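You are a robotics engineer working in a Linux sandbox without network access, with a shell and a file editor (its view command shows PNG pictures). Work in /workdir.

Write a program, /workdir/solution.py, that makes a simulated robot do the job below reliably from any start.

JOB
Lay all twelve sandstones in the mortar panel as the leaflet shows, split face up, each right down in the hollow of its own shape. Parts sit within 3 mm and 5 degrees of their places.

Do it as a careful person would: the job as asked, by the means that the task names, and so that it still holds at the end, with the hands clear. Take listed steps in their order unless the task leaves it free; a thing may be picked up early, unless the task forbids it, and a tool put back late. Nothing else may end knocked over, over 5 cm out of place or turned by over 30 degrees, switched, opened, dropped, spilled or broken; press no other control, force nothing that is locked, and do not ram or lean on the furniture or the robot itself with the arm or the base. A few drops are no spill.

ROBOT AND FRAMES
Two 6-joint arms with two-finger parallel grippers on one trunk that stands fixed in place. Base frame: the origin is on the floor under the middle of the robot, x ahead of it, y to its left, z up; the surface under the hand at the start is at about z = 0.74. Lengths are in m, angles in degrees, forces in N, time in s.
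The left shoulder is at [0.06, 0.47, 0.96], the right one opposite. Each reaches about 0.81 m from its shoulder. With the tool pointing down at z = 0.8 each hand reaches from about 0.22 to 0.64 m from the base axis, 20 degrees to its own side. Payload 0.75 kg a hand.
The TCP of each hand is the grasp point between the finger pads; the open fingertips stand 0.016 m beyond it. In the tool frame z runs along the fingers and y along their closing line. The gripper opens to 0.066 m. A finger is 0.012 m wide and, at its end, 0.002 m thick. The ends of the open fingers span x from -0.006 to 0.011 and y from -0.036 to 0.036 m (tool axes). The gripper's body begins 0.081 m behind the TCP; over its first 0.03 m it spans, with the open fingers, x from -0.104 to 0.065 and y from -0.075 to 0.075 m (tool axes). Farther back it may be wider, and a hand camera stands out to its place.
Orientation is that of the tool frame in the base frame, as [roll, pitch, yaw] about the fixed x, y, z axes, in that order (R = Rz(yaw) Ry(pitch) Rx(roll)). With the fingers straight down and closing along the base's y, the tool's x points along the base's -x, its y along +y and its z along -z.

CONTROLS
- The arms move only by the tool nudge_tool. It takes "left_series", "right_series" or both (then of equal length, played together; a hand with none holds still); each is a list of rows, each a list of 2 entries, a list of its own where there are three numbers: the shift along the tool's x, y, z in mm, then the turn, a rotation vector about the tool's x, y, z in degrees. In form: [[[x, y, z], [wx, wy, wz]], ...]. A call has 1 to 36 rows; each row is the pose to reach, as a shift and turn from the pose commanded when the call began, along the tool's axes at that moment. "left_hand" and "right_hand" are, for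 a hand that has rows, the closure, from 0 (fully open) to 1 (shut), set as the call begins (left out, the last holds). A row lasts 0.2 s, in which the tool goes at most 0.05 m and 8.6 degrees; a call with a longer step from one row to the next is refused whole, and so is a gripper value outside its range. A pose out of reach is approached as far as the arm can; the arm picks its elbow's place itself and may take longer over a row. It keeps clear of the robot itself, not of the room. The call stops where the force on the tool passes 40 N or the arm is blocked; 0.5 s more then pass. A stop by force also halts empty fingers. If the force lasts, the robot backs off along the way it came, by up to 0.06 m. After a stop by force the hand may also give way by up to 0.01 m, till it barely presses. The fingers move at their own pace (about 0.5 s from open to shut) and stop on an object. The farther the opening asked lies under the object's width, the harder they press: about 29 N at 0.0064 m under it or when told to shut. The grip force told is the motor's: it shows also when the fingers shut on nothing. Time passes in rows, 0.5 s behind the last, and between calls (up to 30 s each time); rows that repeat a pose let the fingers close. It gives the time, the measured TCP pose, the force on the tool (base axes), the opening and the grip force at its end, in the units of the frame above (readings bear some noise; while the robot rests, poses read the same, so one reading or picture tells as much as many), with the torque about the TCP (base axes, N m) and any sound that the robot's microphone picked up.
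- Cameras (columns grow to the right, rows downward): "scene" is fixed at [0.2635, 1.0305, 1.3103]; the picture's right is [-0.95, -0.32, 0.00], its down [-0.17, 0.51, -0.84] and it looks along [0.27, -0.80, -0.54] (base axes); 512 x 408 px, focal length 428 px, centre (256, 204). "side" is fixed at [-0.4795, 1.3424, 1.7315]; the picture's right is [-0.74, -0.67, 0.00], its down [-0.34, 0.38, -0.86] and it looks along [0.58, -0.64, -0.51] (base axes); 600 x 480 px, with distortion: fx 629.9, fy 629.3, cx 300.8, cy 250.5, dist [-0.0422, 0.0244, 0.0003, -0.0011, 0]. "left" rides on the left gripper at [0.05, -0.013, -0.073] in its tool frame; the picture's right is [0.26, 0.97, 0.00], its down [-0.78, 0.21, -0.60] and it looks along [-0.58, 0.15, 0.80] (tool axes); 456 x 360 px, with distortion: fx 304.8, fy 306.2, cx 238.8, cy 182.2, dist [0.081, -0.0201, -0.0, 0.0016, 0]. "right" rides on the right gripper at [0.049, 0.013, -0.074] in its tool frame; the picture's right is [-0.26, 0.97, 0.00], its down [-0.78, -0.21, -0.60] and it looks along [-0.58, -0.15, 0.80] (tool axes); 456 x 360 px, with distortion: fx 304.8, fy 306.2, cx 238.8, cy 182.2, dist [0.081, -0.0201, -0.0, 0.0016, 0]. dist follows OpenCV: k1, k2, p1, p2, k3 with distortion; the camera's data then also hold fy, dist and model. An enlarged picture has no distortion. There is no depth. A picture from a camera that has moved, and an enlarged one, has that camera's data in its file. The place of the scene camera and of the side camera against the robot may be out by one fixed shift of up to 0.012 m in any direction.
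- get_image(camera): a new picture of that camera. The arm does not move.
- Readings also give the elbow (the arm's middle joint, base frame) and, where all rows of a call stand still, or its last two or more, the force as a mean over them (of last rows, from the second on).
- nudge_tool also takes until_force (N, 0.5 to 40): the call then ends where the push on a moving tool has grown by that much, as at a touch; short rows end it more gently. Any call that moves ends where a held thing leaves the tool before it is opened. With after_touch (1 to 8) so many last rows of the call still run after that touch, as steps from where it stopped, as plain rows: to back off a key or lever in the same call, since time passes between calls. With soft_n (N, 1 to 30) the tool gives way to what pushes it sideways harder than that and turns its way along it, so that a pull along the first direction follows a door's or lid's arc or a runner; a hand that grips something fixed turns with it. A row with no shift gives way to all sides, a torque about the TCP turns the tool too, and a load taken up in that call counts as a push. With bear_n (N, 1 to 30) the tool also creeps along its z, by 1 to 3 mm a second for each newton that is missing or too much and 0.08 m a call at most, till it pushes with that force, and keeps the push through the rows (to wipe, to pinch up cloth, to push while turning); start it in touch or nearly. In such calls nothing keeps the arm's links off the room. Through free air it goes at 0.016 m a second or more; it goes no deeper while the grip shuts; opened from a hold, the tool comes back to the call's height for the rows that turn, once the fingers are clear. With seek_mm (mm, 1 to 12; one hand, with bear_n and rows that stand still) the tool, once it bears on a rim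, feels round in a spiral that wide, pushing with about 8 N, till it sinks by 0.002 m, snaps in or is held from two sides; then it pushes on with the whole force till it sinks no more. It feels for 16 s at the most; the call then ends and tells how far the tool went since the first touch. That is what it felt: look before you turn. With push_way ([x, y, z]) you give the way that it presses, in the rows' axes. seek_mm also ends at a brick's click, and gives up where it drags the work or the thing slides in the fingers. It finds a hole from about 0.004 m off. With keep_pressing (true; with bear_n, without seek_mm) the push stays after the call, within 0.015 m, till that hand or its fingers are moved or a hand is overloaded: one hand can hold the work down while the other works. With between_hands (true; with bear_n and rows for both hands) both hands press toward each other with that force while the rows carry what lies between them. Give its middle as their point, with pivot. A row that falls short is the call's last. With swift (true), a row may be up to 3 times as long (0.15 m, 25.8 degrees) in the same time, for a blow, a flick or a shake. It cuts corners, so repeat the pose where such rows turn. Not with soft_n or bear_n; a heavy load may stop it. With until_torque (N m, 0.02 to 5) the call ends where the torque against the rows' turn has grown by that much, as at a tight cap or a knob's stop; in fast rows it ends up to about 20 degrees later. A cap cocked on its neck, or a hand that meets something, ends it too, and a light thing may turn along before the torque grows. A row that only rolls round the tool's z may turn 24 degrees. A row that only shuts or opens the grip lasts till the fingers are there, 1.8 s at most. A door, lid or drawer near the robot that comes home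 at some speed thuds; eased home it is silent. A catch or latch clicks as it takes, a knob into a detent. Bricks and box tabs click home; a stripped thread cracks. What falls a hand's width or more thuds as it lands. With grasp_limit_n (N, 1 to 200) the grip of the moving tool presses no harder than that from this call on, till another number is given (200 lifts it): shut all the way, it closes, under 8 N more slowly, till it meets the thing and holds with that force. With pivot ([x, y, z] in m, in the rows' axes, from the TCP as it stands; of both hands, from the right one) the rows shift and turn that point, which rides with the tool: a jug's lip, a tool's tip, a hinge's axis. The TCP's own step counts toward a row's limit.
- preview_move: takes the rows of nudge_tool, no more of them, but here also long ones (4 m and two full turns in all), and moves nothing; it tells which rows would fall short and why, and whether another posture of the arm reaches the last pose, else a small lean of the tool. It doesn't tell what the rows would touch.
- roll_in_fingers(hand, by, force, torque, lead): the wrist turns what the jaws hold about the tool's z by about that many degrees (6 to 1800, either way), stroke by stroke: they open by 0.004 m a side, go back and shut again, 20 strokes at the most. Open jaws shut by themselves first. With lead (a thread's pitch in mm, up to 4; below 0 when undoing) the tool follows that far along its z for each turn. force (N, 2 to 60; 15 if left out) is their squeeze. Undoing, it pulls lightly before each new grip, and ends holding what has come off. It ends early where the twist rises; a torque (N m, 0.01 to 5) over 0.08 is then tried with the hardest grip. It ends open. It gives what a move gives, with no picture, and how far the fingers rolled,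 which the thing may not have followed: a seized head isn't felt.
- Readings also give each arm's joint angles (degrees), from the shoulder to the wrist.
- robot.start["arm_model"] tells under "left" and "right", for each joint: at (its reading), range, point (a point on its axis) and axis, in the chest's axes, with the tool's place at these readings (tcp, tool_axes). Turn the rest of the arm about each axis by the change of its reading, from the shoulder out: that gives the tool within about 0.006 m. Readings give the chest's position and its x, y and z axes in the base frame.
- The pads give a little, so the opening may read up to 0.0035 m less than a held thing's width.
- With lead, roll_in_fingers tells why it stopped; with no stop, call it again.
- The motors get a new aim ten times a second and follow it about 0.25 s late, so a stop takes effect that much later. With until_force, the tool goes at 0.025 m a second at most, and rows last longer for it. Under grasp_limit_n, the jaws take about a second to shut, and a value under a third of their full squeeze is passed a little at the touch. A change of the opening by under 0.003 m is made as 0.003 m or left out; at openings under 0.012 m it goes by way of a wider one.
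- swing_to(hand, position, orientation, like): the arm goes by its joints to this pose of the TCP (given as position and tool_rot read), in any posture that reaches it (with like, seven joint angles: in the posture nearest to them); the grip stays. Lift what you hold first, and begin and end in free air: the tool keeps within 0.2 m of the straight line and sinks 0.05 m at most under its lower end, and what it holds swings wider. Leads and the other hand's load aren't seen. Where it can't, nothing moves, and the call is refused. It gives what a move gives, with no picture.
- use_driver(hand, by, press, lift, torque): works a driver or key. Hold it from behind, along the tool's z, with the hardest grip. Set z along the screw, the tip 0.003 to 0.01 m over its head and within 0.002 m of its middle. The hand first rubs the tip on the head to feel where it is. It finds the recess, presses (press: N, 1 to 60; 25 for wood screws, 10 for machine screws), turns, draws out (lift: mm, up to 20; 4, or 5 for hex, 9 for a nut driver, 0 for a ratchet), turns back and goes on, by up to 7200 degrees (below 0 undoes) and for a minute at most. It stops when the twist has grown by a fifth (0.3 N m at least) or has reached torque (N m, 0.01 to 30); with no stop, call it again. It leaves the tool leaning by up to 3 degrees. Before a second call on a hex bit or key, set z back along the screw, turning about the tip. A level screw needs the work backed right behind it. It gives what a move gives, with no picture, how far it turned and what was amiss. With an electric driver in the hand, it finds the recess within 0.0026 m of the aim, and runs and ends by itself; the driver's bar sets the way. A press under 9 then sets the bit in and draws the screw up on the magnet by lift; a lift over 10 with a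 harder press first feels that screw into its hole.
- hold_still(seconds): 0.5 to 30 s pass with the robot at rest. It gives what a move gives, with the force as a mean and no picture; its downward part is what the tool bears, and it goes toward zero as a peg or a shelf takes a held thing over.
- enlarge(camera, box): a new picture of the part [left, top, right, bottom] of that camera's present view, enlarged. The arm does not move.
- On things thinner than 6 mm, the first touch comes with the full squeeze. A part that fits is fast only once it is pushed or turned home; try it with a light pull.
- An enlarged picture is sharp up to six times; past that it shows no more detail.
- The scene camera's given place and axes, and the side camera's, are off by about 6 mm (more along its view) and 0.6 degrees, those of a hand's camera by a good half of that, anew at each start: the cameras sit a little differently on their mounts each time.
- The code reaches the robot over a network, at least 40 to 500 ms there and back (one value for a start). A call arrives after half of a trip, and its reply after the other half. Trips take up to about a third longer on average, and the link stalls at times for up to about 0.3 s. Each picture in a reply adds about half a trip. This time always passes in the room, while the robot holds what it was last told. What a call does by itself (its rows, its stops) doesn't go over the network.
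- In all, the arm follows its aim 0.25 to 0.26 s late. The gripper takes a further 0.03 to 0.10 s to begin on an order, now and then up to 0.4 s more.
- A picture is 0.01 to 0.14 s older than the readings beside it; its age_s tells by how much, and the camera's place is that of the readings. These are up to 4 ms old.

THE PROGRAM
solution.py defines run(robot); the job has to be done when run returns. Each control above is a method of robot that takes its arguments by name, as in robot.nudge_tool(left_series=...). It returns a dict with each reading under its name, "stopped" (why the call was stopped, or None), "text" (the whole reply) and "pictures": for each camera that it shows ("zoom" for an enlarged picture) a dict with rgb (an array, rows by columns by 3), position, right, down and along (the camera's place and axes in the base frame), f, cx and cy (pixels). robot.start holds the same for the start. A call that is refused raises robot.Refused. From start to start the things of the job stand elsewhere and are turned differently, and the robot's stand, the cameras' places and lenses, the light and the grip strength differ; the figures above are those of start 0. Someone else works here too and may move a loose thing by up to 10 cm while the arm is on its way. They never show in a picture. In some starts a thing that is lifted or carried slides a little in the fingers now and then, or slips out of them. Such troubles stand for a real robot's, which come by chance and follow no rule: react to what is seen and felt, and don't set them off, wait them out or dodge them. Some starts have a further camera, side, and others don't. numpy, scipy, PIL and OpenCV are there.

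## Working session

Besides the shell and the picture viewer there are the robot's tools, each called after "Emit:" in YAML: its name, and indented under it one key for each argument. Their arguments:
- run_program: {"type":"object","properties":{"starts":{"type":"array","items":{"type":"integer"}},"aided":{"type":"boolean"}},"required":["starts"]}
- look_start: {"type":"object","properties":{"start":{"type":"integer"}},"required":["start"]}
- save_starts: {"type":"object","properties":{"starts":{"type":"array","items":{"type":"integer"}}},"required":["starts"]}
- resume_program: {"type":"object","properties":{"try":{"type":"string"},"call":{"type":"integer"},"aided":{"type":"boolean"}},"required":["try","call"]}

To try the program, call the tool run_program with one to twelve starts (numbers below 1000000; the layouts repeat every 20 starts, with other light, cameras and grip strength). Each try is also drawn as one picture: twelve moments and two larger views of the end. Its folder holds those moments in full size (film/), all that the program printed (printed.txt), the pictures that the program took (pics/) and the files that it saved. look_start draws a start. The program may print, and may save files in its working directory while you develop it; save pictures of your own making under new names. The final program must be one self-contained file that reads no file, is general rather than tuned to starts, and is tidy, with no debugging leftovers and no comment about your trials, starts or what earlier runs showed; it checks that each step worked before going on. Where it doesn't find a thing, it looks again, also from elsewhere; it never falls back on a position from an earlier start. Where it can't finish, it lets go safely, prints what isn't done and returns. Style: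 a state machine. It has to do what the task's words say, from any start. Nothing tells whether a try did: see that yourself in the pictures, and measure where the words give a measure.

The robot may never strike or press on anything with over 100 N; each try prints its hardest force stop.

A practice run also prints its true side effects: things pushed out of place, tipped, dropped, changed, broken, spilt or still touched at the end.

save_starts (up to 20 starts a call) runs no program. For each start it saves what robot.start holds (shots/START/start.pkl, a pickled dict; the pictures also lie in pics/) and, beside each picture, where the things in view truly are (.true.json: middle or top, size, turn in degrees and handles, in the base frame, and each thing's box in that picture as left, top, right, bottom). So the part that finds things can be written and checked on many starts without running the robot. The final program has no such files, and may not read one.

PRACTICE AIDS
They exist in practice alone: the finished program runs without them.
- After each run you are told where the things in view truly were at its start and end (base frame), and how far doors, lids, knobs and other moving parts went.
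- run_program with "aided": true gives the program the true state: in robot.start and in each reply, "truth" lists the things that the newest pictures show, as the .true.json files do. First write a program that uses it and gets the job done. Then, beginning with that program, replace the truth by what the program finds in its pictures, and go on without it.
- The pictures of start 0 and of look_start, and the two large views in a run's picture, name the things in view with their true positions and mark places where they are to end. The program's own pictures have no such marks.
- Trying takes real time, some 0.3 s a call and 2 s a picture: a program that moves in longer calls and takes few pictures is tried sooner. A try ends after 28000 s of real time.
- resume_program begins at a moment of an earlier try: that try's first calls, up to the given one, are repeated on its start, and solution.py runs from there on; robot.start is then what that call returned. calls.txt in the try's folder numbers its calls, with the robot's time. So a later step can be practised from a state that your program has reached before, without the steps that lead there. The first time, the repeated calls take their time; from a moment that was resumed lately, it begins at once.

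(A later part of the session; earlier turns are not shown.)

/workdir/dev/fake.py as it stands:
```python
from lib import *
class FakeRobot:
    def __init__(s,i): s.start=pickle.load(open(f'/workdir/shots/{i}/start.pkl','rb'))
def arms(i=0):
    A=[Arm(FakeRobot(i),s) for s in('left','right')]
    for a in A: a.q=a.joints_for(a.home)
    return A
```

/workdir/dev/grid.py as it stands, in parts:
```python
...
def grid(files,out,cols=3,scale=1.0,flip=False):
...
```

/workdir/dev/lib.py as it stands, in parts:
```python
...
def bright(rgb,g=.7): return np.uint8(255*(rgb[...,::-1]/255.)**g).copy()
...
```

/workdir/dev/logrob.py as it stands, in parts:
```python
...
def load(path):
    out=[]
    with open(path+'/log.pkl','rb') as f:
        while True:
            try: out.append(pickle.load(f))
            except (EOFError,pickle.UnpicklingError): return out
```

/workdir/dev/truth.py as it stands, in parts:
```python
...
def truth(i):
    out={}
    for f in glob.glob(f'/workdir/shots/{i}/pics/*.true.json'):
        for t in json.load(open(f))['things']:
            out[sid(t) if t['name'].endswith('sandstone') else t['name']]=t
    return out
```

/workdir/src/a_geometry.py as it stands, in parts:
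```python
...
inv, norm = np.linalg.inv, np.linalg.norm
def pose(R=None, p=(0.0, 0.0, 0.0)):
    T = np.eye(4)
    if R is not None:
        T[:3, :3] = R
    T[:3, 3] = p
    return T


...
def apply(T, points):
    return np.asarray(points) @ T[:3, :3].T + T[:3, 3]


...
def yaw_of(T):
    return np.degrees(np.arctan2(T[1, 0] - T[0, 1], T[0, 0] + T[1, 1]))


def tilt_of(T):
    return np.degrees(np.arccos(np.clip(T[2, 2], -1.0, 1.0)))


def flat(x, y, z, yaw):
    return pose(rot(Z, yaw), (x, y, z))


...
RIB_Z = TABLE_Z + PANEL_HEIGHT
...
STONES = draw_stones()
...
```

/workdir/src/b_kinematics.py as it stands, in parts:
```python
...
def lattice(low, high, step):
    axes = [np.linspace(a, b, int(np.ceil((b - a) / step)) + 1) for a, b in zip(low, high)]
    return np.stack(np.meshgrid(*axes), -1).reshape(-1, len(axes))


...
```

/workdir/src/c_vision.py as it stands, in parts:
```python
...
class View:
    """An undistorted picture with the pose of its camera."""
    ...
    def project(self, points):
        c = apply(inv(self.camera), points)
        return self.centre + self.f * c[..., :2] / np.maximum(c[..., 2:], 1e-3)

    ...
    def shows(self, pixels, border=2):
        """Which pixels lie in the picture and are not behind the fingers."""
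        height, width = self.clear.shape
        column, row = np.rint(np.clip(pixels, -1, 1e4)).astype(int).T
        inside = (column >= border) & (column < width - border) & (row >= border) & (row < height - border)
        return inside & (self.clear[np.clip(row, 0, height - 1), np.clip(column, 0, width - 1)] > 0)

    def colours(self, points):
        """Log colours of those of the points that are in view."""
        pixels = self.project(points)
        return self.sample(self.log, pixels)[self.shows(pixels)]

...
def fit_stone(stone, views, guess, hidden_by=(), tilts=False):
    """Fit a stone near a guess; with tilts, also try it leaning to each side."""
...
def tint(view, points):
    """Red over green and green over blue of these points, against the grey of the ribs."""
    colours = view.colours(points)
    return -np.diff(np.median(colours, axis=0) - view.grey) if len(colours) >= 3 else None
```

Emit:
run_program:
  starts: [0,1,2,3,4,5,6,7,8,9]

```text
start 0: the program ran to its end; ended at 187 s after 80 calls; force stops 0; side effects: none; picture: runs/008_start0/film.png
truly, at the start (base frame, m): mortar panel middle [0.483, 0.192, 0.753], turned -30.0 degrees; orange sandstone middle [0.383, -0.211, 0.764], turned -63.0 degrees; cream sandstone middle [0.551, 0.622, 0.764], turned -144.0 degrees; brown sandstone middle [0.667, -0.212, 0.764], turned -130.0 degrees; yellow sandstone middle [0.675, 0.617, 0.764], turned 54.0 degrees; beige sandstone middle [0.563, -0.271, 0.764], turned -91.0 degrees; red sandstone middle [0.517, -0.083, 0.765], turned -93.0 degrees; yellow sandstone middle [0.395, 0.615, 0.764], turned -48.0 degrees; cream sandstone middle [0.663, 0.509, 0.764], turned 128.0 degrees; brown sandstone middle [0.636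, -0.114, 0.765], turned 166.0 degrees; yellow sandstone middle [0.445, 0.427, 0.764], turned -107.0 degrees; beige sandstone middle [0.557, 0.513, 0.764], turned -2.0 degrees; orange sandstone middle [0.382, -0.091, 0.765], turned 14.0 degrees; second stone board middle [0.518, -0.145, 0.746], turned -90.0 degrees; teal t-shirt middle [0.445, -0.448, 0.762], its own corners (two of the hem, then the upper outer ends) [[0.468, -0.499, 0.743], [0.439, -0.444, 0.742], [0.507, -0.416, 0.741], [0.33, -0.492, 0.741]], the middle of its top edge [0.41, -0.403, 0.742], 22% lying open
truly, at the end (base frame, m): mortar panel middle [0.483, 0.192, 0.753], turned -30.0 degrees; orange sandstone middle [0.383, -0.211, 0.764], turned -63.0 degrees; cream sandstone middle [0.551, 0.622, 0.764], turned -144.0 degrees; brown sandstone middle [0.667, -0.212, 0.764], turned -130.0 degrees; yellow sandstone middle [0.675, 0.617, 0.764], turned 54.0 degrees; beige sandstone middle [0.563, -0.271, 0.764], turned -91.0 degrees; red sandstone middle [0.517, -0.083, 0.765], turned -93.0 degrees; yellow sandstone middle [0.395, 0.615, 0.764], turned -48.0 degrees; cream sandstone middle [0.663, 0.509, 0.764], turned 128.0 degrees; brown sandstone middle [0.636, -0.114, 0.765], turned 166.0 degrees; yellow sandstone middle [0.445, 0.427, 0.764], turned -107.0 degrees; beige sandstone middle [0.557, 0.513, 0.764], turned -2.0 degrees; orange sandstone middle [0.382, -0.091, 0.765], turned 14.0 degrees; teal t-shirt middle [0.445, -0.448, 0.762], its own corners (two of the hem, then the upper outer ends) [[0.468, -0.499, 0.743], [0.439, -0.444, 0.742], [0.507, -0.416, 0.741], [0.33, -0.492, 0.741]], the middle of its top edge [0.41, -0.403, 0.742], 22% lying open; first stone board middle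 [0.53, 0.515, 0.746], turned -90.0 degrees

start 1: the program ran to its end; ended at 174 s after 77 calls; force stops 0; side effects: none; picture: runs/008_start1/film.png
truly, at the start (base frame, m): mortar panel middle [0.504, 0.186, 0.753], turned -94.0 degrees; orange sandstone middle [0.469, -0.228, 0.764], turned -90.0 degrees; cream sandstone middle [0.53, 0.589, 0.764], turned 86.0 degrees; brown sandstone middle [0.635, -0.284, 0.765], turned -49.0 degrees; yellow sandstone middle [0.653, 0.606, 0.764], turned -101.0 degrees; beige sandstone middle [0.538, -0.224, 0.764], turned 92.0 degrees; red sandstone middle [0.589, -0.049, 0.765], turned -172.0 degrees; yellow sandstone middle [0.447, 0.555, 0.764], turned -174.0 degrees; cream sandstone middle [0.641, 0.482, 0.764], turned 122.0 degrees; brown sandstone middle [0.641, -0.139, 0.765], turned 98.0 degrees; yellow sandstone middle [0.436, 0.438, 0.764], turned -24.0 degrees; beige sandstone middle [0.528, 0.464, 0.764], turned 91.0 degrees; orange sandstone middle [0.39, -0.109, 0.762], turned 73.0 degrees; teal t-shirt middle [0.445, -0.448, 0.762], its own corners (two of the hem, then the upper outer ends) [[0.468, -0.499, 0.743], [0.439, -0.444, 0.742], [0.507, -0.416, 0.741], [0.33, -0.492, 0.741]], the middle of its top edge [0.41, -0.403, 0.742], 22% lying open
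truly, at the end (base frame, m): mortar panel middle [0.504, 0.186, 0.753], turned -94.0 degrees; orange sandstone middle [0.469, -0.228, 0.764], turned -90.0 degrees; cream sandstone middle [0.53, 0.589, 0.764], turned 86.0 degrees; brown sandstone middle [0.635, -0.284, 0.765], turned -49.0 degrees; yellow sandstone middle [0.653, 0.606, 0.764], turned -101.0 degrees; beige sandstone middle [0.538, -0.224, 0.764], turned 92.0 degrees; red sandstone middle [0.589, -0.049, 0.765], turned -172.0 degrees; yellow sandstone middle [0.447, 0.555, 0.764], turned -174.0 degrees; cream sandstone middle [0.641, 0.482, 0.764], turned 122.0 degrees; brown sandstone middle [0.641, -0.139, 0.765], turned 98.0 degrees; yellow sandstone middle [0.436, 0.438, 0.764], turned -24.0 degrees; beige sandstone middle [0.528, 0.464, 0.764], turned 91.0 degrees; orange sandstone middle [0.39, -0.109, 0.762], turned 73.0 degrees; teal t-shirt middle [0.445, -0.448, 0.762], its own corners (two of the hem, then the upper outer ends) [[0.468, -0.499, 0.743], [0.439, -0.444, 0.742], [0.507, -0.416, 0.741], [0.33, -0.492, 0.741]], the middle of its top edge [0.41, -0.403, 0.742], 22% lying open; first stone board middle [0.529, 0.527, 0.746], turned -91.0 degrees

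start 2: the program ran to its end; ended at 168 s after 75 calls; force stops 0; side effects: none; picture: runs/008_start2/film.png
truly, at the start (base frame, m): mortar panel middle [0.5, 0.18, 0.753], turned -90.0 degrees; orange sandstone middle [0.392, -0.276, 0.764], turned -149.0 degrees; cream sandstone middle [0.519, 0.637, 0.764], turned 167.0 degrees; brown sandstone middle [0.616, -0.181, 0.765], turned 9.0 degrees; yellow sandstone middle [0.623, 0.597, 0.764], turned -95.0 degrees; beige sandstone middle [0.506, -0.247, 0.764], turned -171.0 degrees; red sandstone middle [0.511, -0.075, 0.765], turned -101.0 degrees; yellow sandstone middle [0.34, 0.572, 0.752], turned 137.0 degrees; cream sandstone middle [0.624, 0.472, 0.764], turned 85.0 degrees; brown sandstone middle [0.605, -0.086, 0.765], turned 60.0 degrees; yellow sandstone middle [0.355, 0.476, 0.758], turned 23.0 degrees; beige sandstone middle [0.532, 0.472, 0.764], turned 92.0 degrees; orange sandstone middle [0.417, -0.132, 0.765], turned 177.0 degrees; second stone board middle [0.53, -0.155, 0.746], turned -90.0 degrees; teal t-shirt middle [0.445, -0.448, 0.762], its own corners (two of the hem, then the upper outer ends) [[0.469, -0.498, 0.743], [0.439, -0.444, 0.742], [0.507, -0.415, 0.741], [0.33, -0.492, 0.741]], the middle of its top edge [0.41, -0.402, 0.742], 22% lying open
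truly, at the end (base frame, m): mortar panel middle [0.5, 0.18, 0.753], turned -90.0 degrees; orange sandstone middle [0.392, -0.276, 0.764], turned -149.0 degrees; cream sandstone middle [0.519, 0.637, 0.764], turned 167.0 degrees; brown sandstone middle [0.616, -0.181, 0.765], turned 9.0 degrees; yellow sandstone middle [0.623, 0.597, 0.764], turned -95.0 degrees; beige sandstone middle [0.506, -0.247, 0.764], turned -171.0 degrees; red sandstone middle [0.511, -0.075, 0.765], turned -101.0 degrees; yellow sandstone middle [0.34, 0.572, 0.752], turned 137.0 degrees; cream sandstone middle [0.624, 0.472, 0.764], turned 85.0 degrees; brown sandstone middle [0.605, -0.086, 0.765], turned 60.0 degrees; yellow sandstone middle [0.355, 0.476, 0.758], turned 23.0 degrees; beige sandstone middle [0.532, 0.472, 0.764], turned 92.0 degrees; orange sandstone middle [0.417, -0.132, 0.765], turned 177.0 degrees; teal t-shirt middle [0.445, -0.448, 0.762], its own corners (two of the hem, then the upper outer ends) [[0.469, -0.498, 0.743], [0.439, -0.444, 0.742], [0.507, -0.415, 0.741], [0.33, -0.492, 0.741]], the middle of its top edge [0.41, -0.402, 0.742], 22% lying open; first stone board middle [0.532, 0.534, 0.746], turned -90.0 degrees; second stone board middle [0.53, -0.155, 0.746], turned -90.0 degrees

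start 3: the program ran to its end; ended at 180 s after 77 calls; force stops 0; side effects: none; picture: runs/008_start3/film.png
truly, at the start (base frame, m): mortar panel middle [0.486, 0.139, 0.753], turned 17.0 degrees; orange sandstone middle [0.416, -0.201, 0.764], turned -2.0 degrees; cream sandstone middle [0.507, 0.518, 0.764], turned 6.0 degrees; brown sandstone middle [0.66, -0.247, 0.764], turned -4.0 degrees; yellow sandstone middle [0.632, 0.606, 0.764], turned -112.0 degrees; beige sandstone middle [0.549, -0.242, 0.764], turned -16.0 degrees; red sandstone middle [0.52, -0.105, 0.765], turned -96.0 degrees; yellow sandstone middle [0.381, 0.545, 0.76], turned 153.0 degrees; cream sandstone middle [0.626, 0.496, 0.764], turned -179.0 degrees; brown sandstone middle [0.652, -0.101, 0.765], turned -24.0 degrees; yellow sandstone middle [0.342, 0.422, 0.752], turned -72.0 degrees; beige sandstone middle [0.517, 0.425, 0.764], turned -170.0 degrees; orange sandstone middle [0.435, -0.091, 0.765], turned -12.0 degrees; second stone board middle [0.517, -0.167, 0.746], turned -93.0 degrees; teal t-shirt middle [0.445, -0.448, 0.762], its own corners (two of the hem, then the upper outer ends) [[0.468, -0.499, 0.743], [0.439, -0.444, 0.742], [0.507, -0.416, 0.741], [0.33, -0.492, 0.741]], the middle of its top edge [0.41, -0.403, 0.742], 22% lying open
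truly, at the end (base frame, m): mortar panel middle [0.486, 0.139, 0.753], turned 17.0 degrees; orange sandstone middle [0.416, -0.201, 0.764], turned -2.0 degrees; cream sandstone middle [0.507, 0.518, 0.764], turned 6.0 degrees; brown sandstone middle [0.66, -0.247, 0.764], turned -4.0 degrees; yellow sandstone middle [0.632, 0.606, 0.764], turned -112.0 degrees; beige sandstone middle [0.549, -0.242, 0.764], turned -16.0 degrees; red sandstone middle [0.52, -0.105, 0.765], turned -96.0 degrees; yellow sandstone middle [0.381, 0.545, 0.76], turned 153.0 degrees; cream sandstone middle [0.626, 0.496, 0.764], turned -179.0 degrees; brown sandstone middle [0.652, -0.101, 0.765], turned -24.0 degrees; yellow sandstone middle [0.342, 0.422, 0.752], turned -72.0 degrees; beige sandstone middle [0.517, 0.425, 0.764], turned -170.0 degrees; orange sandstone middle [0.435, -0.091, 0.765], turned -12.0 degrees; teal t-shirt middle [0.445, -0.448, 0.762], its own corners (two of the hem, then the upper outer ends) [[0.468, -0.499, 0.743], [0.439, -0.444, 0.742], [0.507, -0.416, 0.741], [0.33, -0.492, 0.741]], the middle of its top edge [0.41, -0.403, 0.742], 22% lying open; first stone board middle [0.537, 0.511, 0.746], turned -87.0 degrees; second stone board middle [0.517, -0.167, 0.746], turned -93.0 degrees

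start 4: the program ran to its end; ended at 197 s after 78 calls; force stops 0; side effects: none; picture: runs/008_start4/film.png
truly, at the start (base frame, m): mortar panel middle [0.5, 0.115, 0.753], turned 173.0 degrees; orange sandstone middle [0.439, -0.249, 0.764], turned 18.0 degrees; cream sandstone middle [0.502, 0.595, 0.764], turned -153.0 degrees; brown sandstone middle [0.642, -0.253, 0.765], turned 74.0 degrees; yellow sandstone middle [0.664, 0.567, 0.762], turned 69.0 degrees; beige sandstone middle [0.53, -0.217, 0.764], turned 94.0 degrees; red sandstone middle [0.526, -0.107, 0.765], turned 72.0 degrees; yellow sandstone middle [0.357, 0.576, 0.761], turned -64.0 degrees; cream sandstone middle [0.587, 0.484, 0.764], turned 177.0 degrees; brown sandstone middle [0.669, -0.126, 0.765], turned 2.0 degrees; yellow sandstone middle [0.42, 0.467, 0.764], turned -13.0 degrees; beige sandstone middle [0.564, 0.414, 0.764], turned 171.0 degrees; orange sandstone middle [0.417, -0.082, 0.765], turned -119.0 degrees; second stone board middle [0.53, -0.155, 0.746], turned -90.0 degrees; teal t-shirt middle [0.445, -0.448, 0.762], its own corners (two of the hem, then the upper outer ends) [[0.468, -0.499, 0.743], [0.439, -0.444, 0.742], [0.507, -0.416, 0.741], [0.33, -0.492, 0.741]], the middle of its top edge [0.41, -0.403, 0.742], 22% lying open
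truly, at the end (base frame, m): mortar panel middle [0.5, 0.115, 0.753], turned 173.0 degrees; orange sandstone middle [0.439, -0.249, 0.764], turned 18.0 degrees; cream sandstone middle [0.502, 0.595, 0.764], turned -153.0 degrees; brown sandstone middle [0.642, -0.253, 0.765], turned 74.0 degrees; yellow sandstone middle [0.664, 0.567, 0.762], turned 69.0 degrees; beige sandstone middle [0.53, -0.217, 0.764], turned 94.0 degrees; red sandstone middle [0.526, -0.107, 0.765], turned 72.0 degrees; yellow sandstone middle [0.357, 0.576, 0.761], turned -64.0 degrees; cream sandstone middle [0.587, 0.484, 0.764], turned 177.0 degrees; brown sandstone middle [0.669, -0.126, 0.765], turned 2.0 degrees; yellow sandstone middle [0.42, 0.467, 0.764], turned -13.0 degrees; beige sandstone middle [0.564, 0.414, 0.764], turned 171.0 degrees; orange sandstone middle [0.417, -0.082, 0.765], turned -119.0 degrees; teal t-shirt middle [0.445, -0.448, 0.762], its own corners (two of the hem, then the upper outer ends) [[0.468, -0.499, 0.743], [0.439, -0.444, 0.742], [0.507, -0.416, 0.741], [0.33, -0.492, 0.741]], the middle of its top edge [0.41, -0.403, 0.742], 22% lying open; first stone board middle [0.51, 0.506, 0.746], turned -93.0 degrees; second stone board middle [0.53, -0.155, 0.746], turned -90.0 degrees

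start 5: the program ran to its end; ended at 182 s after 75 calls; force stops 0; side effects: none; picture: runs/008_start5/film.png
truly, at the start (base frame, m): mortar panel middle [0.48, 0.217, 0.753], turned 174.0 degrees; orange sandstone middle [0.418, -0.209, 0.764], turned 51.0 degrees; cream sandstone middle [0.52, 0.573, 0.764], turned 90.0 degrees; brown sandstone middle [0.651, -0.157, 0.765], turned -179.0 degrees; yellow sandstone middle [0.634, 0.552, 0.764], turned 78.0 degrees; beige sandstone middle [0.533, -0.23, 0.764], turned -76.0 degrees; red sandstone middle [0.555, -0.071, 0.765], turned -90.0 degrees; yellow sandstone middle [0.415, 0.522, 0.764], turned -26.0 degrees; cream sandstone middle [0.596, 0.394, 0.764], turned -22.0 degrees; brown sandstone middle [0.63, -0.073, 0.765], turned -83.0 degrees; yellow sandstone middle [0.362, 0.422, 0.759], turned 42.0 degrees; beige sandstone middle [0.475, 0.43, 0.764], turned 1.0 degrees; orange sandstone middle [0.447, -0.083, 0.765], turned -92.0 degrees; second stone board middle [0.542, -0.14, 0.746], turned -87.0 degrees; teal t-shirt middle [0.445, -0.448, 0.762], its own corners (two of the hem, then the upper outer ends) [[0.468, -0.499, 0.743], [0.439, -0.444, 0.742], [0.507, -0.416, 0.741], [0.33, -0.492, 0.741]], the middle of its top edge [0.41, -0.403, 0.742], 22% lying open
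truly, at the end (base frame, m): mortar panel middle [0.48, 0.217, 0.753], turned 174.0 degrees; orange sandstone middle [0.418, -0.209, 0.764], turned 51.0 degrees; cream sandstone middle [0.52, 0.573, 0.764], turned 90.0 degrees; brown sandstone middle [0.651, -0.157, 0.765], turned -179.0 degrees; yellow sandstone middle [0.634, 0.552, 0.764], turned 78.0 degrees; beige sandstone middle [0.533, -0.23, 0.764], turned -76.0 degrees; red sandstone middle [0.555, -0.071, 0.765], turned -90.0 degrees; yellow sandstone middle [0.415, 0.522, 0.764], turned -26.0 degrees; cream sandstone middle [0.596, 0.394, 0.764], turned -22.0 degrees; brown sandstone middle [0.63, -0.073, 0.765], turned -83.0 degrees; yellow sandstone middle [0.362, 0.422, 0.759], turned 42.0 degrees; beige sandstone middle [0.475, 0.43, 0.764], turned 1.0 degrees; orange sandstone middle [0.447, -0.083, 0.765], turned -92.0 degrees; teal t-shirt middle [0.445, -0.448, 0.762], its own corners (two of the hem, then the upper outer ends) [[0.468, -0.499, 0.743], [0.439, -0.444, 0.742], [0.507, -0.416, 0.741], [0.33, -0.492, 0.741]], the middle of its top edge [0.41, -0.403, 0.742], 22% lying open; first stone board middle [0.523, 0.51, 0.746], turned -87.0 degrees

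start 6: the program ran to its end; ended at 197 s after 77 calls; force stops 0; side effects: none; picture: runs/008_start6/film.png
truly, at the start (base frame, m): mortar panel middle [0.5, 0.13, 0.753], turned -90.0 degrees; orange sandstone middle [0.412, -0.256, 0.764], turned -150.0 degrees; cream sandstone middle [0.519, 0.521, 0.764], turned 91.0 degrees; brown sandstone middle [0.642, -0.254, 0.765], turned 118.0 degrees; yellow sandstone middle [0.622, 0.528, 0.764], turned -95.0 degrees; beige sandstone middle [0.533, -0.341, 0.763], turned -50.0 degrees; red sandstone middle [0.551, -0.113, 0.765], turned 6.0 degrees; yellow sandstone middle [0.393, 0.569, 0.764], turned 144.0 degrees; cream sandstone middle [0.645, 0.347, 0.764], turned 79.0 degrees; brown sandstone middle [0.681, -0.155, 0.763], turned -177.0 degrees; yellow sandstone middle [0.448, 0.462, 0.764], turned -90.0 degrees; beige sandstone middle [0.53, 0.403, 0.764], turned 92.0 degrees; orange sandstone middle [0.438, -0.143, 0.765], turned -95.0 degrees; second stone board middle [0.53, -0.205, 0.746], turned -90.0 degrees; teal t-shirt middle [0.445, -0.498, 0.762], its own corners (two of the hem, then the upper outer ends) [[0.468, -0.549, 0.743], [0.439, -0.494, 0.742], [0.507, -0.466, 0.741], [0.33, -0.542, 0.741]], the middle of its top edge [0.41, -0.453, 0.742], 22% lying open
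truly, at the end (base frame, m): mortar panel middle [0.5, 0.13, 0.753], turned -90.0 degrees; orange sandstone middle [0.412, -0.256, 0.764], turned -150.0 degrees; cream sandstone middle [0.519, 0.521, 0.764], turned 91.0 degrees; brown sandstone middle [0.642, -0.254, 0.765], turned 118.0 degrees; yellow sandstone middle [0.622, 0.528, 0.764], turned -95.0 degrees; beige sandstone middle [0.533, -0.341, 0.763], turned -50.0 degrees; red sandstone middle [0.551, -0.113, 0.765], turned 6.0 degrees; yellow sandstone middle [0.393, 0.569, 0.764], turned 144.0 degrees; cream sandstone middle [0.645, 0.347, 0.764], turned 79.0 degrees; brown sandstone middle [0.681, -0.155, 0.763], turned -177.0 degrees; yellow sandstone middle [0.448, 0.462, 0.764], turned -90.0 degrees; beige sandstone middle [0.53, 0.403, 0.764], turned 92.0 degrees; orange sandstone middle [0.438, -0.143, 0.765], turned -95.0 degrees; teal t-shirt middle [0.445, -0.498, 0.762], its own corners (two of the hem, then the upper outer ends) [[0.468, -0.549, 0.743], [0.439, -0.494, 0.742], [0.507, -0.466, 0.741], [0.33, -0.542, 0.741]], the middle of its top edge [0.41, -0.453, 0.742], 22% lying open; first stone board middle [0.53, 0.465, 0.746], turned -90.0 degrees; second stone board middle [0.53, -0.205, 0.746], turned -90.0 degrees

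start 7: the program ran to its end; ended at 213 s after 85 calls; force stops 0; side effects: none; picture: runs/008_start7/film.png
truly, at the start (base frame, m): mortar panel middle [0.504, 0.138, 0.753], turned -87.0 degrees; orange sandstone middle [0.419, -0.31, 0.764], turned 149.0 degrees; cream sandstone middle [0.481, 0.521, 0.764], turned 164.0 degrees; brown sandstone middle [0.654, -0.296, 0.765], turned -110.0 degrees; yellow sandstone middle [0.68, 0.537, 0.762], turned -16.0 degrees; beige sandstone middle [0.517, -0.327, 0.764], turned 99.0 degrees; red sandstone middle [0.53, -0.143, 0.765], turned -93.0 degrees; yellow sandstone middle [0.377, 0.489, 0.762], turned -162.0 degrees; cream sandstone middle [0.643, 0.372, 0.764], turned 166.0 degrees; brown sandstone middle [0.676, -0.144, 0.765], turned -129.0 degrees; yellow sandstone middle [0.381, 0.396, 0.762], turned -105.0 degrees; beige sandstone middle [0.542, 0.394, 0.764], turned 87.0 degrees; orange sandstone middle [0.408, -0.2, 0.765], turned 166.0 degrees; second stone board middle [0.53, -0.205, 0.746], turned -90.0 degrees
truly, at the end (base frame, m): mortar panel middle [0.504, 0.138, 0.753], turned -87.0 degrees; orange sandstone middle [0.419, -0.31, 0.764], turned 149.0 degrees; cream sandstone middle [0.481, 0.521, 0.764], turned 164.0 degrees; brown sandstone middle [0.654, -0.296, 0.765], turned -110.0 degrees; yellow sandstone middle [0.68, 0.537, 0.762], turned -16.0 degrees; beige sandstone middle [0.517, -0.327, 0.764], turned 99.0 degrees; red sandstone middle [0.53, -0.143, 0.765], turned -93.0 degrees; yellow sandstone middle [0.377, 0.489, 0.762], turned -162.0 degrees; cream sandstone middle [0.643, 0.372, 0.764], turned 166.0 degrees; brown sandstone middle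 [0.676, -0.144, 0.765], turned -129.0 degrees; yellow sandstone middle [0.381, 0.396, 0.762], turned -105.0 degrees; beige sandstone middle [0.542, 0.394, 0.764], turned 87.0 degrees; orange sandstone middle [0.408, -0.2, 0.765], turned 166.0 degrees; teal t-shirt middle [0.445, -0.498, 0.762], its own corners (two of the hem, then the upper outer ends) [[0.468, -0.549, 0.743], [0.439, -0.494, 0.742], [0.507, -0.466, 0.741], [0.33, -0.542, 0.741]], the middle of its top edge [0.41, -0.453, 0.742], 22% lying open; first stone board middle [0.53, 0.465, 0.746], turned -90.0 degrees; second stone board middle [0.53, -0.205, 0.746], turned -90.0 degrees

start 8: the program ran to its end; ended at 200 s after 74 calls; force stops 0; side effects: none; picture: runs/008_start8/film.png
truly, at the start (base frame, m): mortar panel middle [0.501, 0.055, 0.753], turned -178.0 degrees; orange sandstone middle [0.442, -0.32, 0.764], turned -75.0 degrees; cream sandstone middle [0.48, 0.563, 0.764], turned -71.0 degrees; brown sandstone middle [0.683, -0.245, 0.763], turned 71.0 degrees; yellow sandstone middle [0.622, 0.528, 0.764], turned -95.0 degrees; beige sandstone middle [0.528, -0.245, 0.764], turned -177.0 degrees; red sandstone middle [0.524, -0.192, 0.765], turned 179.0 degrees; yellow sandstone middle [0.34, 0.454, 0.752], turned 99.0 degrees; cream sandstone middle [0.636, 0.351, 0.764], turned 21.0 degrees; brown sandstone middle [0.657, -0.15, 0.765], turned 6.0 degrees; yellow sandstone middle [0.426, 0.386, 0.764], turned -20.0 degrees; beige sandstone middle [0.53, 0.403, 0.764], turned 92.0 degrees; orange sandstone middle [0.39, -0.176, 0.765], turned 90.0 degrees; second stone board middle [0.53, -0.205, 0.746], turned -90.0 degrees; teal t-shirt middle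 [0.445, -0.498, 0.762], its own corners (two of the hem, then the upper outer ends) [[0.468, -0.549, 0.743], [0.439, -0.494, 0.742], [0.507, -0.466, 0.741], [0.33, -0.542, 0.741]], the middle of its top edge [0.41, -0.453, 0.742], 22% lying open
truly, at the end (base frame, m): mortar panel middle [0.501, 0.055, 0.753], turned -178.0 degrees; orange sandstone middle [0.442, -0.32, 0.764], turned -75.0 degrees; cream sandstone middle [0.48, 0.563, 0.764], turned -71.0 degrees; brown sandstone middle [0.683, -0.245, 0.763], turned 71.0 degrees; yellow sandstone middle [0.622, 0.528, 0.764], turned -95.0 degrees; beige sandstone middle [0.528, -0.245, 0.764], turned -177.0 degrees; red sandstone middle [0.524, -0.192, 0.765], turned 179.0 degrees; yellow sandstone middle [0.34, 0.454, 0.752], turned 99.0 degrees; cream sandstone middle [0.636, 0.351, 0.764], turned 21.0 degrees; brown sandstone middle [0.657, -0.15, 0.765], turned 6.0 degrees; yellow sandstone middle [0.426, 0.386, 0.764], turned -20.0 degrees; beige sandstone middle [0.53, 0.403, 0.764], turned 92.0 degrees; orange sandstone middle [0.39, -0.176, 0.765], turned 90.0 degrees; teal t-shirt middle [0.445, -0.498, 0.762], its own corners (two of the hem, then the upper outer ends) [[0.468, -0.549, 0.743], [0.439, -0.494, 0.742], [0.507, -0.466, 0.741], [0.33, -0.542, 0.741]], the middle of its top edge [0.41, -0.453, 0.742], 22% lying open; first stone board middle [0.53, 0.465, 0.746], turned -90.0 degrees; second stone board middle [0.53, -0.205, 0.746], turned -90.0 degrees

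start 9: the program ran to its end; ended at 163 s after 72 calls; force stops 0; side effects: none; picture: runs/008_start9/film.png
truly, at the start (base frame, m): mortar panel middle [0.5, 0.18, 0.753], turned -90.0 degrees; orange sandstone middle [0.47, -0.265, 0.764], turned 165.0 degrees; cream sandstone middle [0.461, 0.593, 0.764], turned -178.0 degrees; brown sandstone middle [0.656, -0.181, 0.765], turned 72.0 degrees; yellow sandstone middle [0.558, 0.595, 0.764], turned 156.0 degrees; beige sandstone middle [0.56, -0.268, 0.764], turned -86.0 degrees; red sandstone middle [0.517, -0.096, 0.765], turned -87.0 degrees; yellow sandstone middle [0.357, 0.599, 0.752], turned -79.0 degrees; cream sandstone middle [0.622, 0.453, 0.764], turned 85.0 degrees; brown sandstone middle [0.627, -0.078, 0.765], turned 40.0 degrees; yellow sandstone middle [0.424, 0.425, 0.764], turned -7.0 degrees; beige sandstone middle [0.528, 0.477, 0.764], turned 85.0 degrees; orange sandstone middle [0.426, -0.105, 0.765], turned -89.0 degrees; second stone board middle [0.523, -0.158, 0.746], turned -84.0 degrees; teal t-shirt middle [0.445, -0.448, 0.762], its own corners (two of the hem, then the upper outer ends) [[0.468, -0.499, 0.743], [0.439, -0.444, 0.742], [0.507, -0.416, 0.741], [0.33, -0.492, 0.741]], the middle of its top edge [0.41, -0.403, 0.742], 22% lying open
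truly, at the end (base frame, m): mortar panel middle [0.5, 0.18, 0.753], turned -90.0 degrees; orange sandstone middle [0.47, -0.265, 0.764], turned 165.0 degrees; cream sandstone middle [0.461, 0.593, 0.764], turned -178.0 degrees; brown sandstone middle [0.656, -0.181, 0.765], turned 72.0 degrees; yellow sandstone middle [0.558, 0.595, 0.764], turned 156.0 degrees; beige sandstone middle [0.56, -0.268, 0.764], turned -86.0 degrees; red sandstone middle [0.517, -0.096, 0.765], turned -87.0 degrees; yellow sandstone middle [0.357, 0.599, 0.752], turned -79.0 degrees; cream sandstone middle [0.622, 0.453, 0.764], turned 85.0 degrees; brown sandstone middle [0.627, -0.078, 0.765], turned 40.0 degrees; yellow sandstone middle [0.424, 0.425, 0.764], turned -7.0 degrees; beige sandstone middle [0.528, 0.477, 0.764], turned 85.0 degrees; orange sandstone middle [0.426, -0.105, 0.765], turned -89.0 degrees; teal t-shirt middle [0.445, -0.448, 0.762], its own corners (two of the hem, then the upper outer ends) [[0.468, -0.499, 0.743], [0.439, -0.444, 0.742], [0.507, -0.416, 0.741], [0.33, -0.492, 0.741]], the middle of its top edge [0.41, -0.403, 0.742], 22% lying open; first stone board middle [0.53, 0.515, 0.746], turned -90.0 degrees; second stone board middle [0.523, -0.158, 0.746], turned -84.0 degrees
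```

```bash
cd /workdir/dev; cat >> fake.py <<'E'
def survey(d):
    D=pickle.load(open(f'/workdir/runs/{d}/views.pkl','rb'));V=[]
    for x in D['views']:
        v=View.__new__(View);v.__dict__.update(x);v.log=np.log(v.rgb.astype(np.float32)+12);V.append(v)
    return D['P'],V,truth(D['layout'])
E
grep -h -A2 "^cal" ../runs/008_start*/notes.txt | cut -c1-170; grep -h "no " ../runs/008_start*/notes.txt
python - <<'E'
from fake import *
P,V,tr=survey('008_start7')
grid([bright(v.rgb) for v in V if v.tag=='survey'],'/workdir/view/a.png',4,.8)
E
```

```text
cal [0.29 0.69 0.51 0.61 0.26 0.5  0.46 0.67 0.25 0.48 0.38 0.31 0.36 0.32 0.19 0.26] [485.52 191.33] -30.589799105973682
True [ 3.58  0.84 13.49] [ 0.43 -0.07  0.14 -1.46 -1.24  0.29] [  0.08  -0.07   0.    -0.16   1.95 -11.39]
True [ 0.54  0.83 13.79] [ 0.82  0.19 -0.07 -2.41 -0.63  4.38] [-0.12 -0.22  0.02 -3.98  0.78  0.11]
--
cal [0.4  0.69 1.13 0.47 1.12 1.51 0.67 0.8  0.46 3.1  1.32 0.5  0.87 0.68 0.28 0.59] [512.77 185.2 ] -93.68247098386402
True [ 3.35 -0.62 14.82] [-0.09  0.39 -0.86 -0.08 -1.54 -3.02] [ 0.1   0.12 -0.02 -6.05  0.54  9.89]
True [ 5.09 -0.12 16.37] [ 0.76 -0.19 -0.34 -1.76 -3.29 -0.68] [ 0.17  0.27 -0.    3.22  2.29 -1.36]
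--
cal [ 0.62  0.82  1.51  0.47  0.59  0.65 10.56  0.68  0.69  0.78  1.24  0.56  1.03  0.6   0.52  0.96] [508.36 176.84] -90.09092524293106
True [ 3.67 -0.17 14.05] [ 0.66  0.14 -0.41 -2.74 -2.14 -2.08] [-0.13  0.02 -0.01  0.98 -2.01  1.03]
True [ 5.91 -0.12 11.57] [-1.39  0.36 -0.43  2.67 -0.78 -6.59] [-0.05 -0.21 -0.03  0.58 -1.49 -4.62]
--
cal [0.36 0.72 0.73 0.99 0.6  0.47 0.47 0.91 0.3  0.33 0.39 0.4  0.53 0.36 0.33 0.49] [480.42 139.81] 16.974273846607304
True [ 3.77 -0.39 14.03] [ 0.81  0.18 -0.38 -1.39  2.69 -0.47] [-0.15  0.09 -0.   -2.68 -4.63 -0.52]
True [ 4.51  0.26 14.5 ] [ 1.   -0.05 -0.17 -2.47  0.42  2.12] [ 0.05  0.77  0.01  0.9  -0.75 -2.02]
--
cal [0.56 0.61 0.69 0.55 0.52 0.82 0.89 0.81 0.39 0.86 0.62 0.5  0.77 0.27 0.57 0.55] [497.95 117.61] 173.31153249584813
True [ 3.07  0.78 14.38] [-0.84  0.06  0.05  2.88  0.7   2.25] [ 0.29  0.12  0.01 -3.46  6.22 -0.01]
True [ 3.14  0.16 15.27] [-0.42 -0.24 -0.2   2.09  0.54  0.36] [-0.16 -0.07  0.   -2.66 -1.35 -4.67]
--
cal [0.51 0.51 0.72 0.64 0.84 0.96 0.67 0.48 0.22 0.75 0.24 0.32 0.64 0.38 0.76] [479.07 214.38] 174.45937858157632
True [ 4.17  0.29 14.78] [ 1.16  0.09 -0.57 -3.68  0.99  0.05] [-0.14 -0.61  0.   -0.59  0.32 -0.96]
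True [ 3.27 -0.99 14.07] [-0.1   0.02 -0.32 -0.68  1.73  0.86] [-0.49  0.15  0.01 -4.35 -3.74  0.76]
--
cal [0.37 0.65 0.8  0.45 0.54 0.6  0.63 0.31 0.42 1.14 0.54 0.47 0.79 0.38 0.5  0.54] [495.41 133.04] -90.02076880943625
True [ 3.97  1.18 13.2 ] [-0.54  0.04  0.18  1.98  1.24 -0.87] [ 0.02  0.01 -0.01  4.44  4.6  -3.14]
True [ 2.26  0.25 13.33] [-1.03 -0.16 -0.16  3.56  1.46 -3.11] [ 0.22 -0.09 -0.02  3.63 -0.18 -1.54]
--
cal [0.53 0.69 0.78 0.91 0.31 0.54 0.28 0.84 0.36 0.43 0.15 0.43 0.45 0.46 0.31 0.34] [502.91 136.66] -87.94454453572057
True [ 3.65 -0.26 13.05] [-0.69  0.35 -0.5   1.29  0.36 -0.28] [-0.34  0.13 -0.   -1.31 -3.52  1.63]
True [ 3.42  1.95 12.78] [-0.35  0.04 -0.04  0.15  1.07  3.03] [-0.03  0.32  0.02 -0.67  0.84 -0.05]
--
cal [0.52 0.68 0.53 0.94 0.9  1.65 1.17 0.43 0.7  1.02 0.75 0.32 0.52 0.8  0.62 0.54] [502.01  54.82] -178.1040437848474
True [ 3.01 -0.38 14.1 ] [-1.35  0.19 -0.14  3.73 -0.74  3.03] [-0.3   0.01  0.02 -4.05  1.8   1.12]
True [ 4.02  0.21 15.22] [ 0.17 -0.21 -0.04 -0.25 -0.72  2.61] [-0.11  0.16  0.02 -5.07  1.64  3.46]
--
cal [1.15 0.88 0.52 0.73 0.28 0.3  0.67 1.03 0.66 0.32 0.96 0.43 0.84 0.58 0.4  0.64] [500.44 177.41] -90.26446300102992
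True [ 3.02 -0.03 14.42] [-0.2   0.2  -0.4  -0.29  0.01  4.98] [-0.32  0.    0.03  2.14 -1.11 -1.43]
True [ 1.78 -0.31 13.57] [ 1.28  0.34 -0.3  -3.96  0.04  2.72] [ 0.03  0.04  0.02 -4.21  1.28 -5.48]
```

View /workdir/view/a.png

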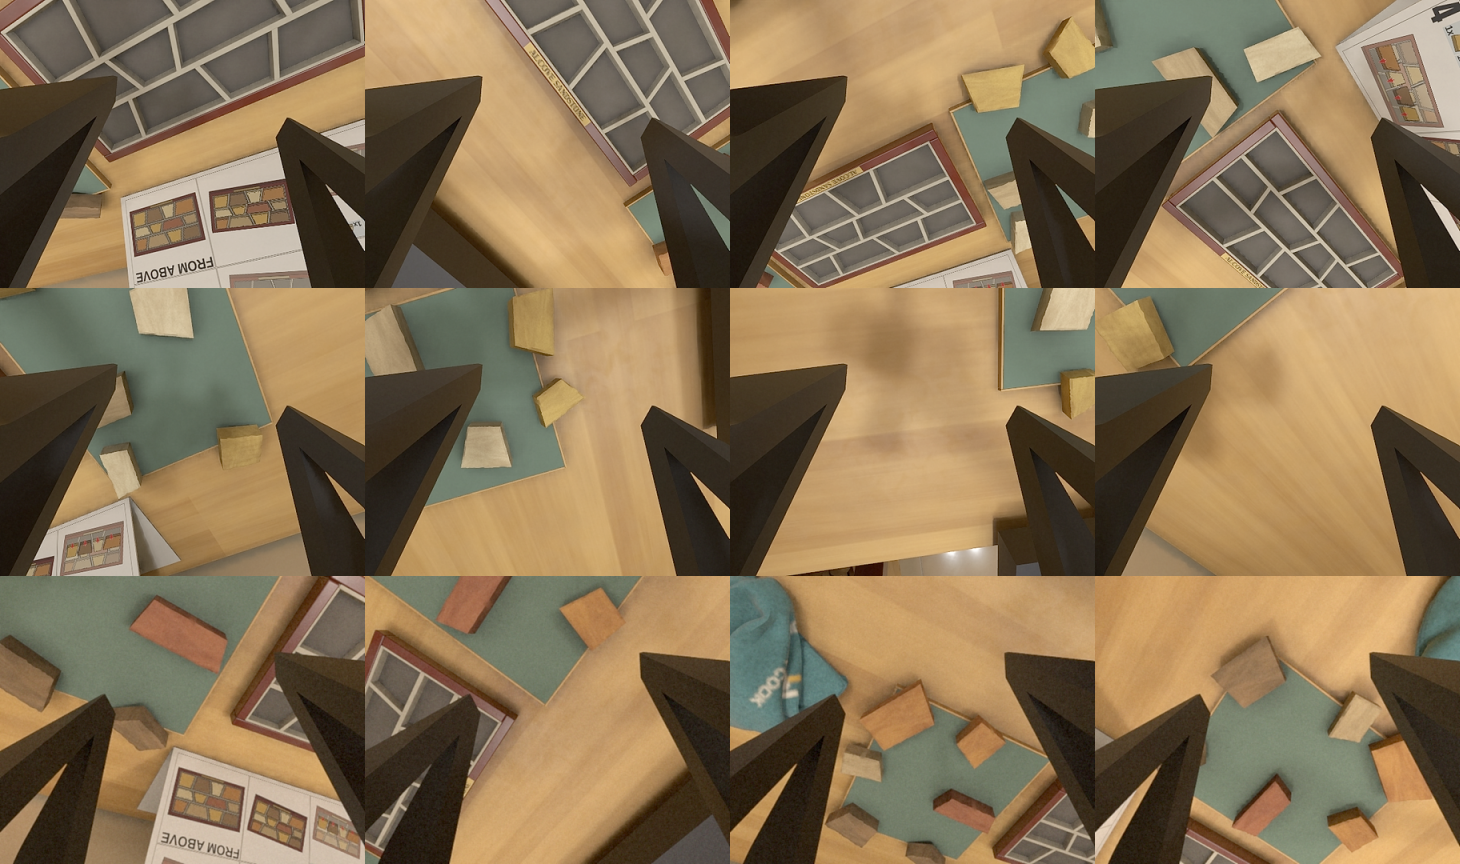

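```bash
cd /workdir/dev; cat > t_col.py <<'E'
from fake import *
C={};TR={};Zs=[]
for s in range(10):
    P,V,tr=survey(f'008_start{s}');tp=tr['mortar panel'];D=P@inv(flat(*tp['centre'][:2],RIB_Z,tp['yaw']));TR[s]={}
    for k,st in enumerate(STONES):
        c=apply(D,tr[k]['centre']);W=[v for v in V if v.tag!='cal' and v.shows(v.project(c[None]),10)[0] and norm(v.eye-c)<.48]
        if not W: print('unseen',s,k);continue
        F=[fit_stone(st,W,flat(c[0],c[1],c[2]-st.height/2,tr[k]['yaw']+y+yaw_of(D)),tilts=tr[k]['tilt']>0) for y in(0,180)]
        f=max(F,key=lambda f:f.score);TR[s][k]=f.pose
        if tr[k]['tilt']>0 or f.score<.6: print(s,k,'n',len(W),'%.2f/%.2f'%(F[0].score,F[1].score),'tilt',tr[k]['tilt'],round(tilt_of(f.pose)),((apply(f.pose,Z*st.height/2)-c)*1000).round(0))
        else: Zs.append((k,f.pose[2,3]-tr[k]['foot_top_z'][0],F[0].score,F[1].score))
        for v in W:
            t=tint(v,apply(f.pose,st.face))
            if t is not None: C.setdefault(st.colour,[]).append(np.r_[t,np.median(v.colours(apply(f.pose,st.face)),0).mean()-v.grey.mean()])
    for v in V:
        if v.tag=='survey':
            for n,pts in(('wood',lattice((.24,0,.74),(.3,.3,.7401),.02)),('floor',apply(P,np.concatenate([apply(st.seat,st.face*[1,1,0]) for st in STONES])))):
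                t=tint(v,pts)
                if t is not None: C.setdefault(n,[]).append(np.r_[t,np.median(v.colours(pts),0).mean()-v.grey.mean()])
pickle.dump(TR,open('/workdir/view/tr.pkl','wb'))
for c,x in C.items(): x=np.array(x);print(c,len(x),np.median(x,0),x.std(0),np.percentile(x,3,0),np.percentile(x,97,0))
Zs=np.array(Zs)
for k in range(12): z=Zs[Zs[:,0]==k];print(k,len(z),'%.1f %.1f'%(np.median(z[:,1])*1000,z[:,1].std()*1000),z[:,2:].mean(0),(z[:,2]-z[:,3]).min().round(2))
E
time python t_col.py
```

```text
0 0 n 3 0.57/0.52 tilt 0 1 [ 4. -0.  0.]
0 5 n 5 0.59/0.50 tilt 0 0 [ 3. -0.  0.]
0 10 n 3 0.63/0.54 tilt 14 15 [ 2. -0.  1.]
0 11 n 2 0.75/0.54 tilt 17 16 [-2.  3. -1.]
1 0 n 3 0.56/0.44 tilt 0 2 [-2. -2. -0.]
1 1 n 2 0.52/0.52 tilt 0 2 [ 0. -2.  0.]
1 3 n 5 0.62/0.53 tilt 24 23 [ 4.  3. -0.]
1 4 n 3 0.55/0.49 tilt 0 1 [ 1. -2. -5.]
1 5 n 4 0.49/0.51 tilt 0 1 [ 1.  1. -0.]
1 6 n 3 0.59/0.48 tilt 0 3 [4. 2. 1.]
1 10 n 2 0.58/0.41 tilt 0 1 [ 2. -1. -4.]
2 1 n 5 0.69/0.49 tilt 12 13 [ 1. -1. -0.]
2 3 n 3 0.57/0.50 tilt 0 4 [-6.  4.  2.]
2 4 n 4 0.60/0.57 tilt 0 1 [0. 3. 3.]
2 5 n 5 0.54/0.50 tilt 0 1 [-2.  1.  1.]
unseen 3 2
3 6 n 4 0.77/0.51 tilt 22 21 [-1.  2.  1.]
3 10 n 4 0.71/0.51 tilt 16 15 [ 3.  2. -1.]
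4 6 n 3 0.75/0.58 tilt 17 14 [ 0.  1. -1.]
4 11 n 2 0.72/0.61 tilt 17 16 [ 2.  2. -2.]
5 1 n 4 0.77/0.58 tilt 13 13 [ 3. -1.  0.]
5 6 n 3 0.60/0.45 tilt 0 2 [1. 1. 0.]
6 0 n 3 0.72/0.60 tilt 16 15 [ 3.  1. -0.]
6 4 n 4 0.64/0.50 tilt 18 16 [-0.  3.  1.]
7 0 n 5 0.65/0.58 tilt 17 17 [3. 3. 0.]
7 1 n 4 0.79/0.56 tilt 21 19 [-4. -1.  0.]
7 6 n 7 0.71/0.51 tilt 16 14 [-3. -0. -0.]
7 11 n 4 0.70/0.55 tilt 16 16 [-4. -0. -0.]
8 0 n 3 0.58/0.47 tilt 0 1 [-3.  0.  1.]
8 9 n 3 0.58/0.40 tilt 0 1 [-1. -1. -1.]
8 10 n 3 0.68/0.44 tilt 16 13 [ 0.  2. -1.]
9 0 n 4 0.59/0.56 tilt 0 1 [-3. -2.  1.]
9 3 n 4 0.53/0.44 tilt 0 1 [-0. -4.  2.]
9 5 n 5 0.56/0.48 tilt 0 1 [ 2. -0.  1.]
unseen 9 10
brown 55 [ 0.18  0.22 -0.59] [0.01 0.01 0.1 ] [ 0.16  0.19 -0.75] [ 0.21  0.24 -0.42]
yellow 88 [ 0.14  0.48 -0.18] [0.02 0.02 0.17] [ 0.11  0.45 -0.66] [ 0.19  0.53 -0.04]
beige 59 [ 0.09  0.21 -0.2 ] [0.01 0.01 0.1 ] [ 0.08  0.19 -0.43] [ 0.12  0.24 -0.05]
orange 66 [ 0.31  0.42 -0.4 ] [0.01 0.01 0.1 ] [ 0.28  0.38 -0.66] [ 0.33  0.44 -0.27]
red 45 [ 0.4   0.19 -0.52] [0.01 0.01 0.07] [ 0.38  0.17 -0.68] [ 0.42  0.22 -0.43]
cream 59 [0.04 0.14 0.05] [0.02 0.02 0.14] [ 0.    0.11 -0.28] [0.08 0.19 0.16]
floor 75 [ 0.   -0.02 -0.69] [0.06 0.01 0.08] [-0.01 -0.04 -0.81] [ 0.22 -0.   -0.55]
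wood 40 [ 0.17  0.31 -0.17] [0.03 0.04 0.08] [ 0.14  0.27 -0.3 ] [ 0.2   0.39 -0.03]
0 4 -0.4 0.6 [0.65 0.49] 0.12
1 6 0.9 1.2 [0.72 0.52] 0.13
2 9 1.1 1.2 [0.74 0.57] 0.12
3 7 1.2 0.8 [0.65 0.47] 0.12
4 7 0.3 0.6 [0.65 0.5 ] 0.1
5 6 0.6 0.7 [0.65 0.52] 0.09
6 5 0.6 0.5 [0.73 0.47] 0.19
7 10 -0.2 0.8 [0.74 0.56] 0.1
8 10 0.7 1.4 [0.65 0.52] 0.1
9 9 0.2 1.3 [0.74 0.47] 0.21
10 5 1.0 1.0 [0.69 0.5 ] 0.1
11 7 0.5 1.1 [0.73 0.53] 0.07
real	0m7.838s
user	0m7.871s
sys	0m0.148s
```

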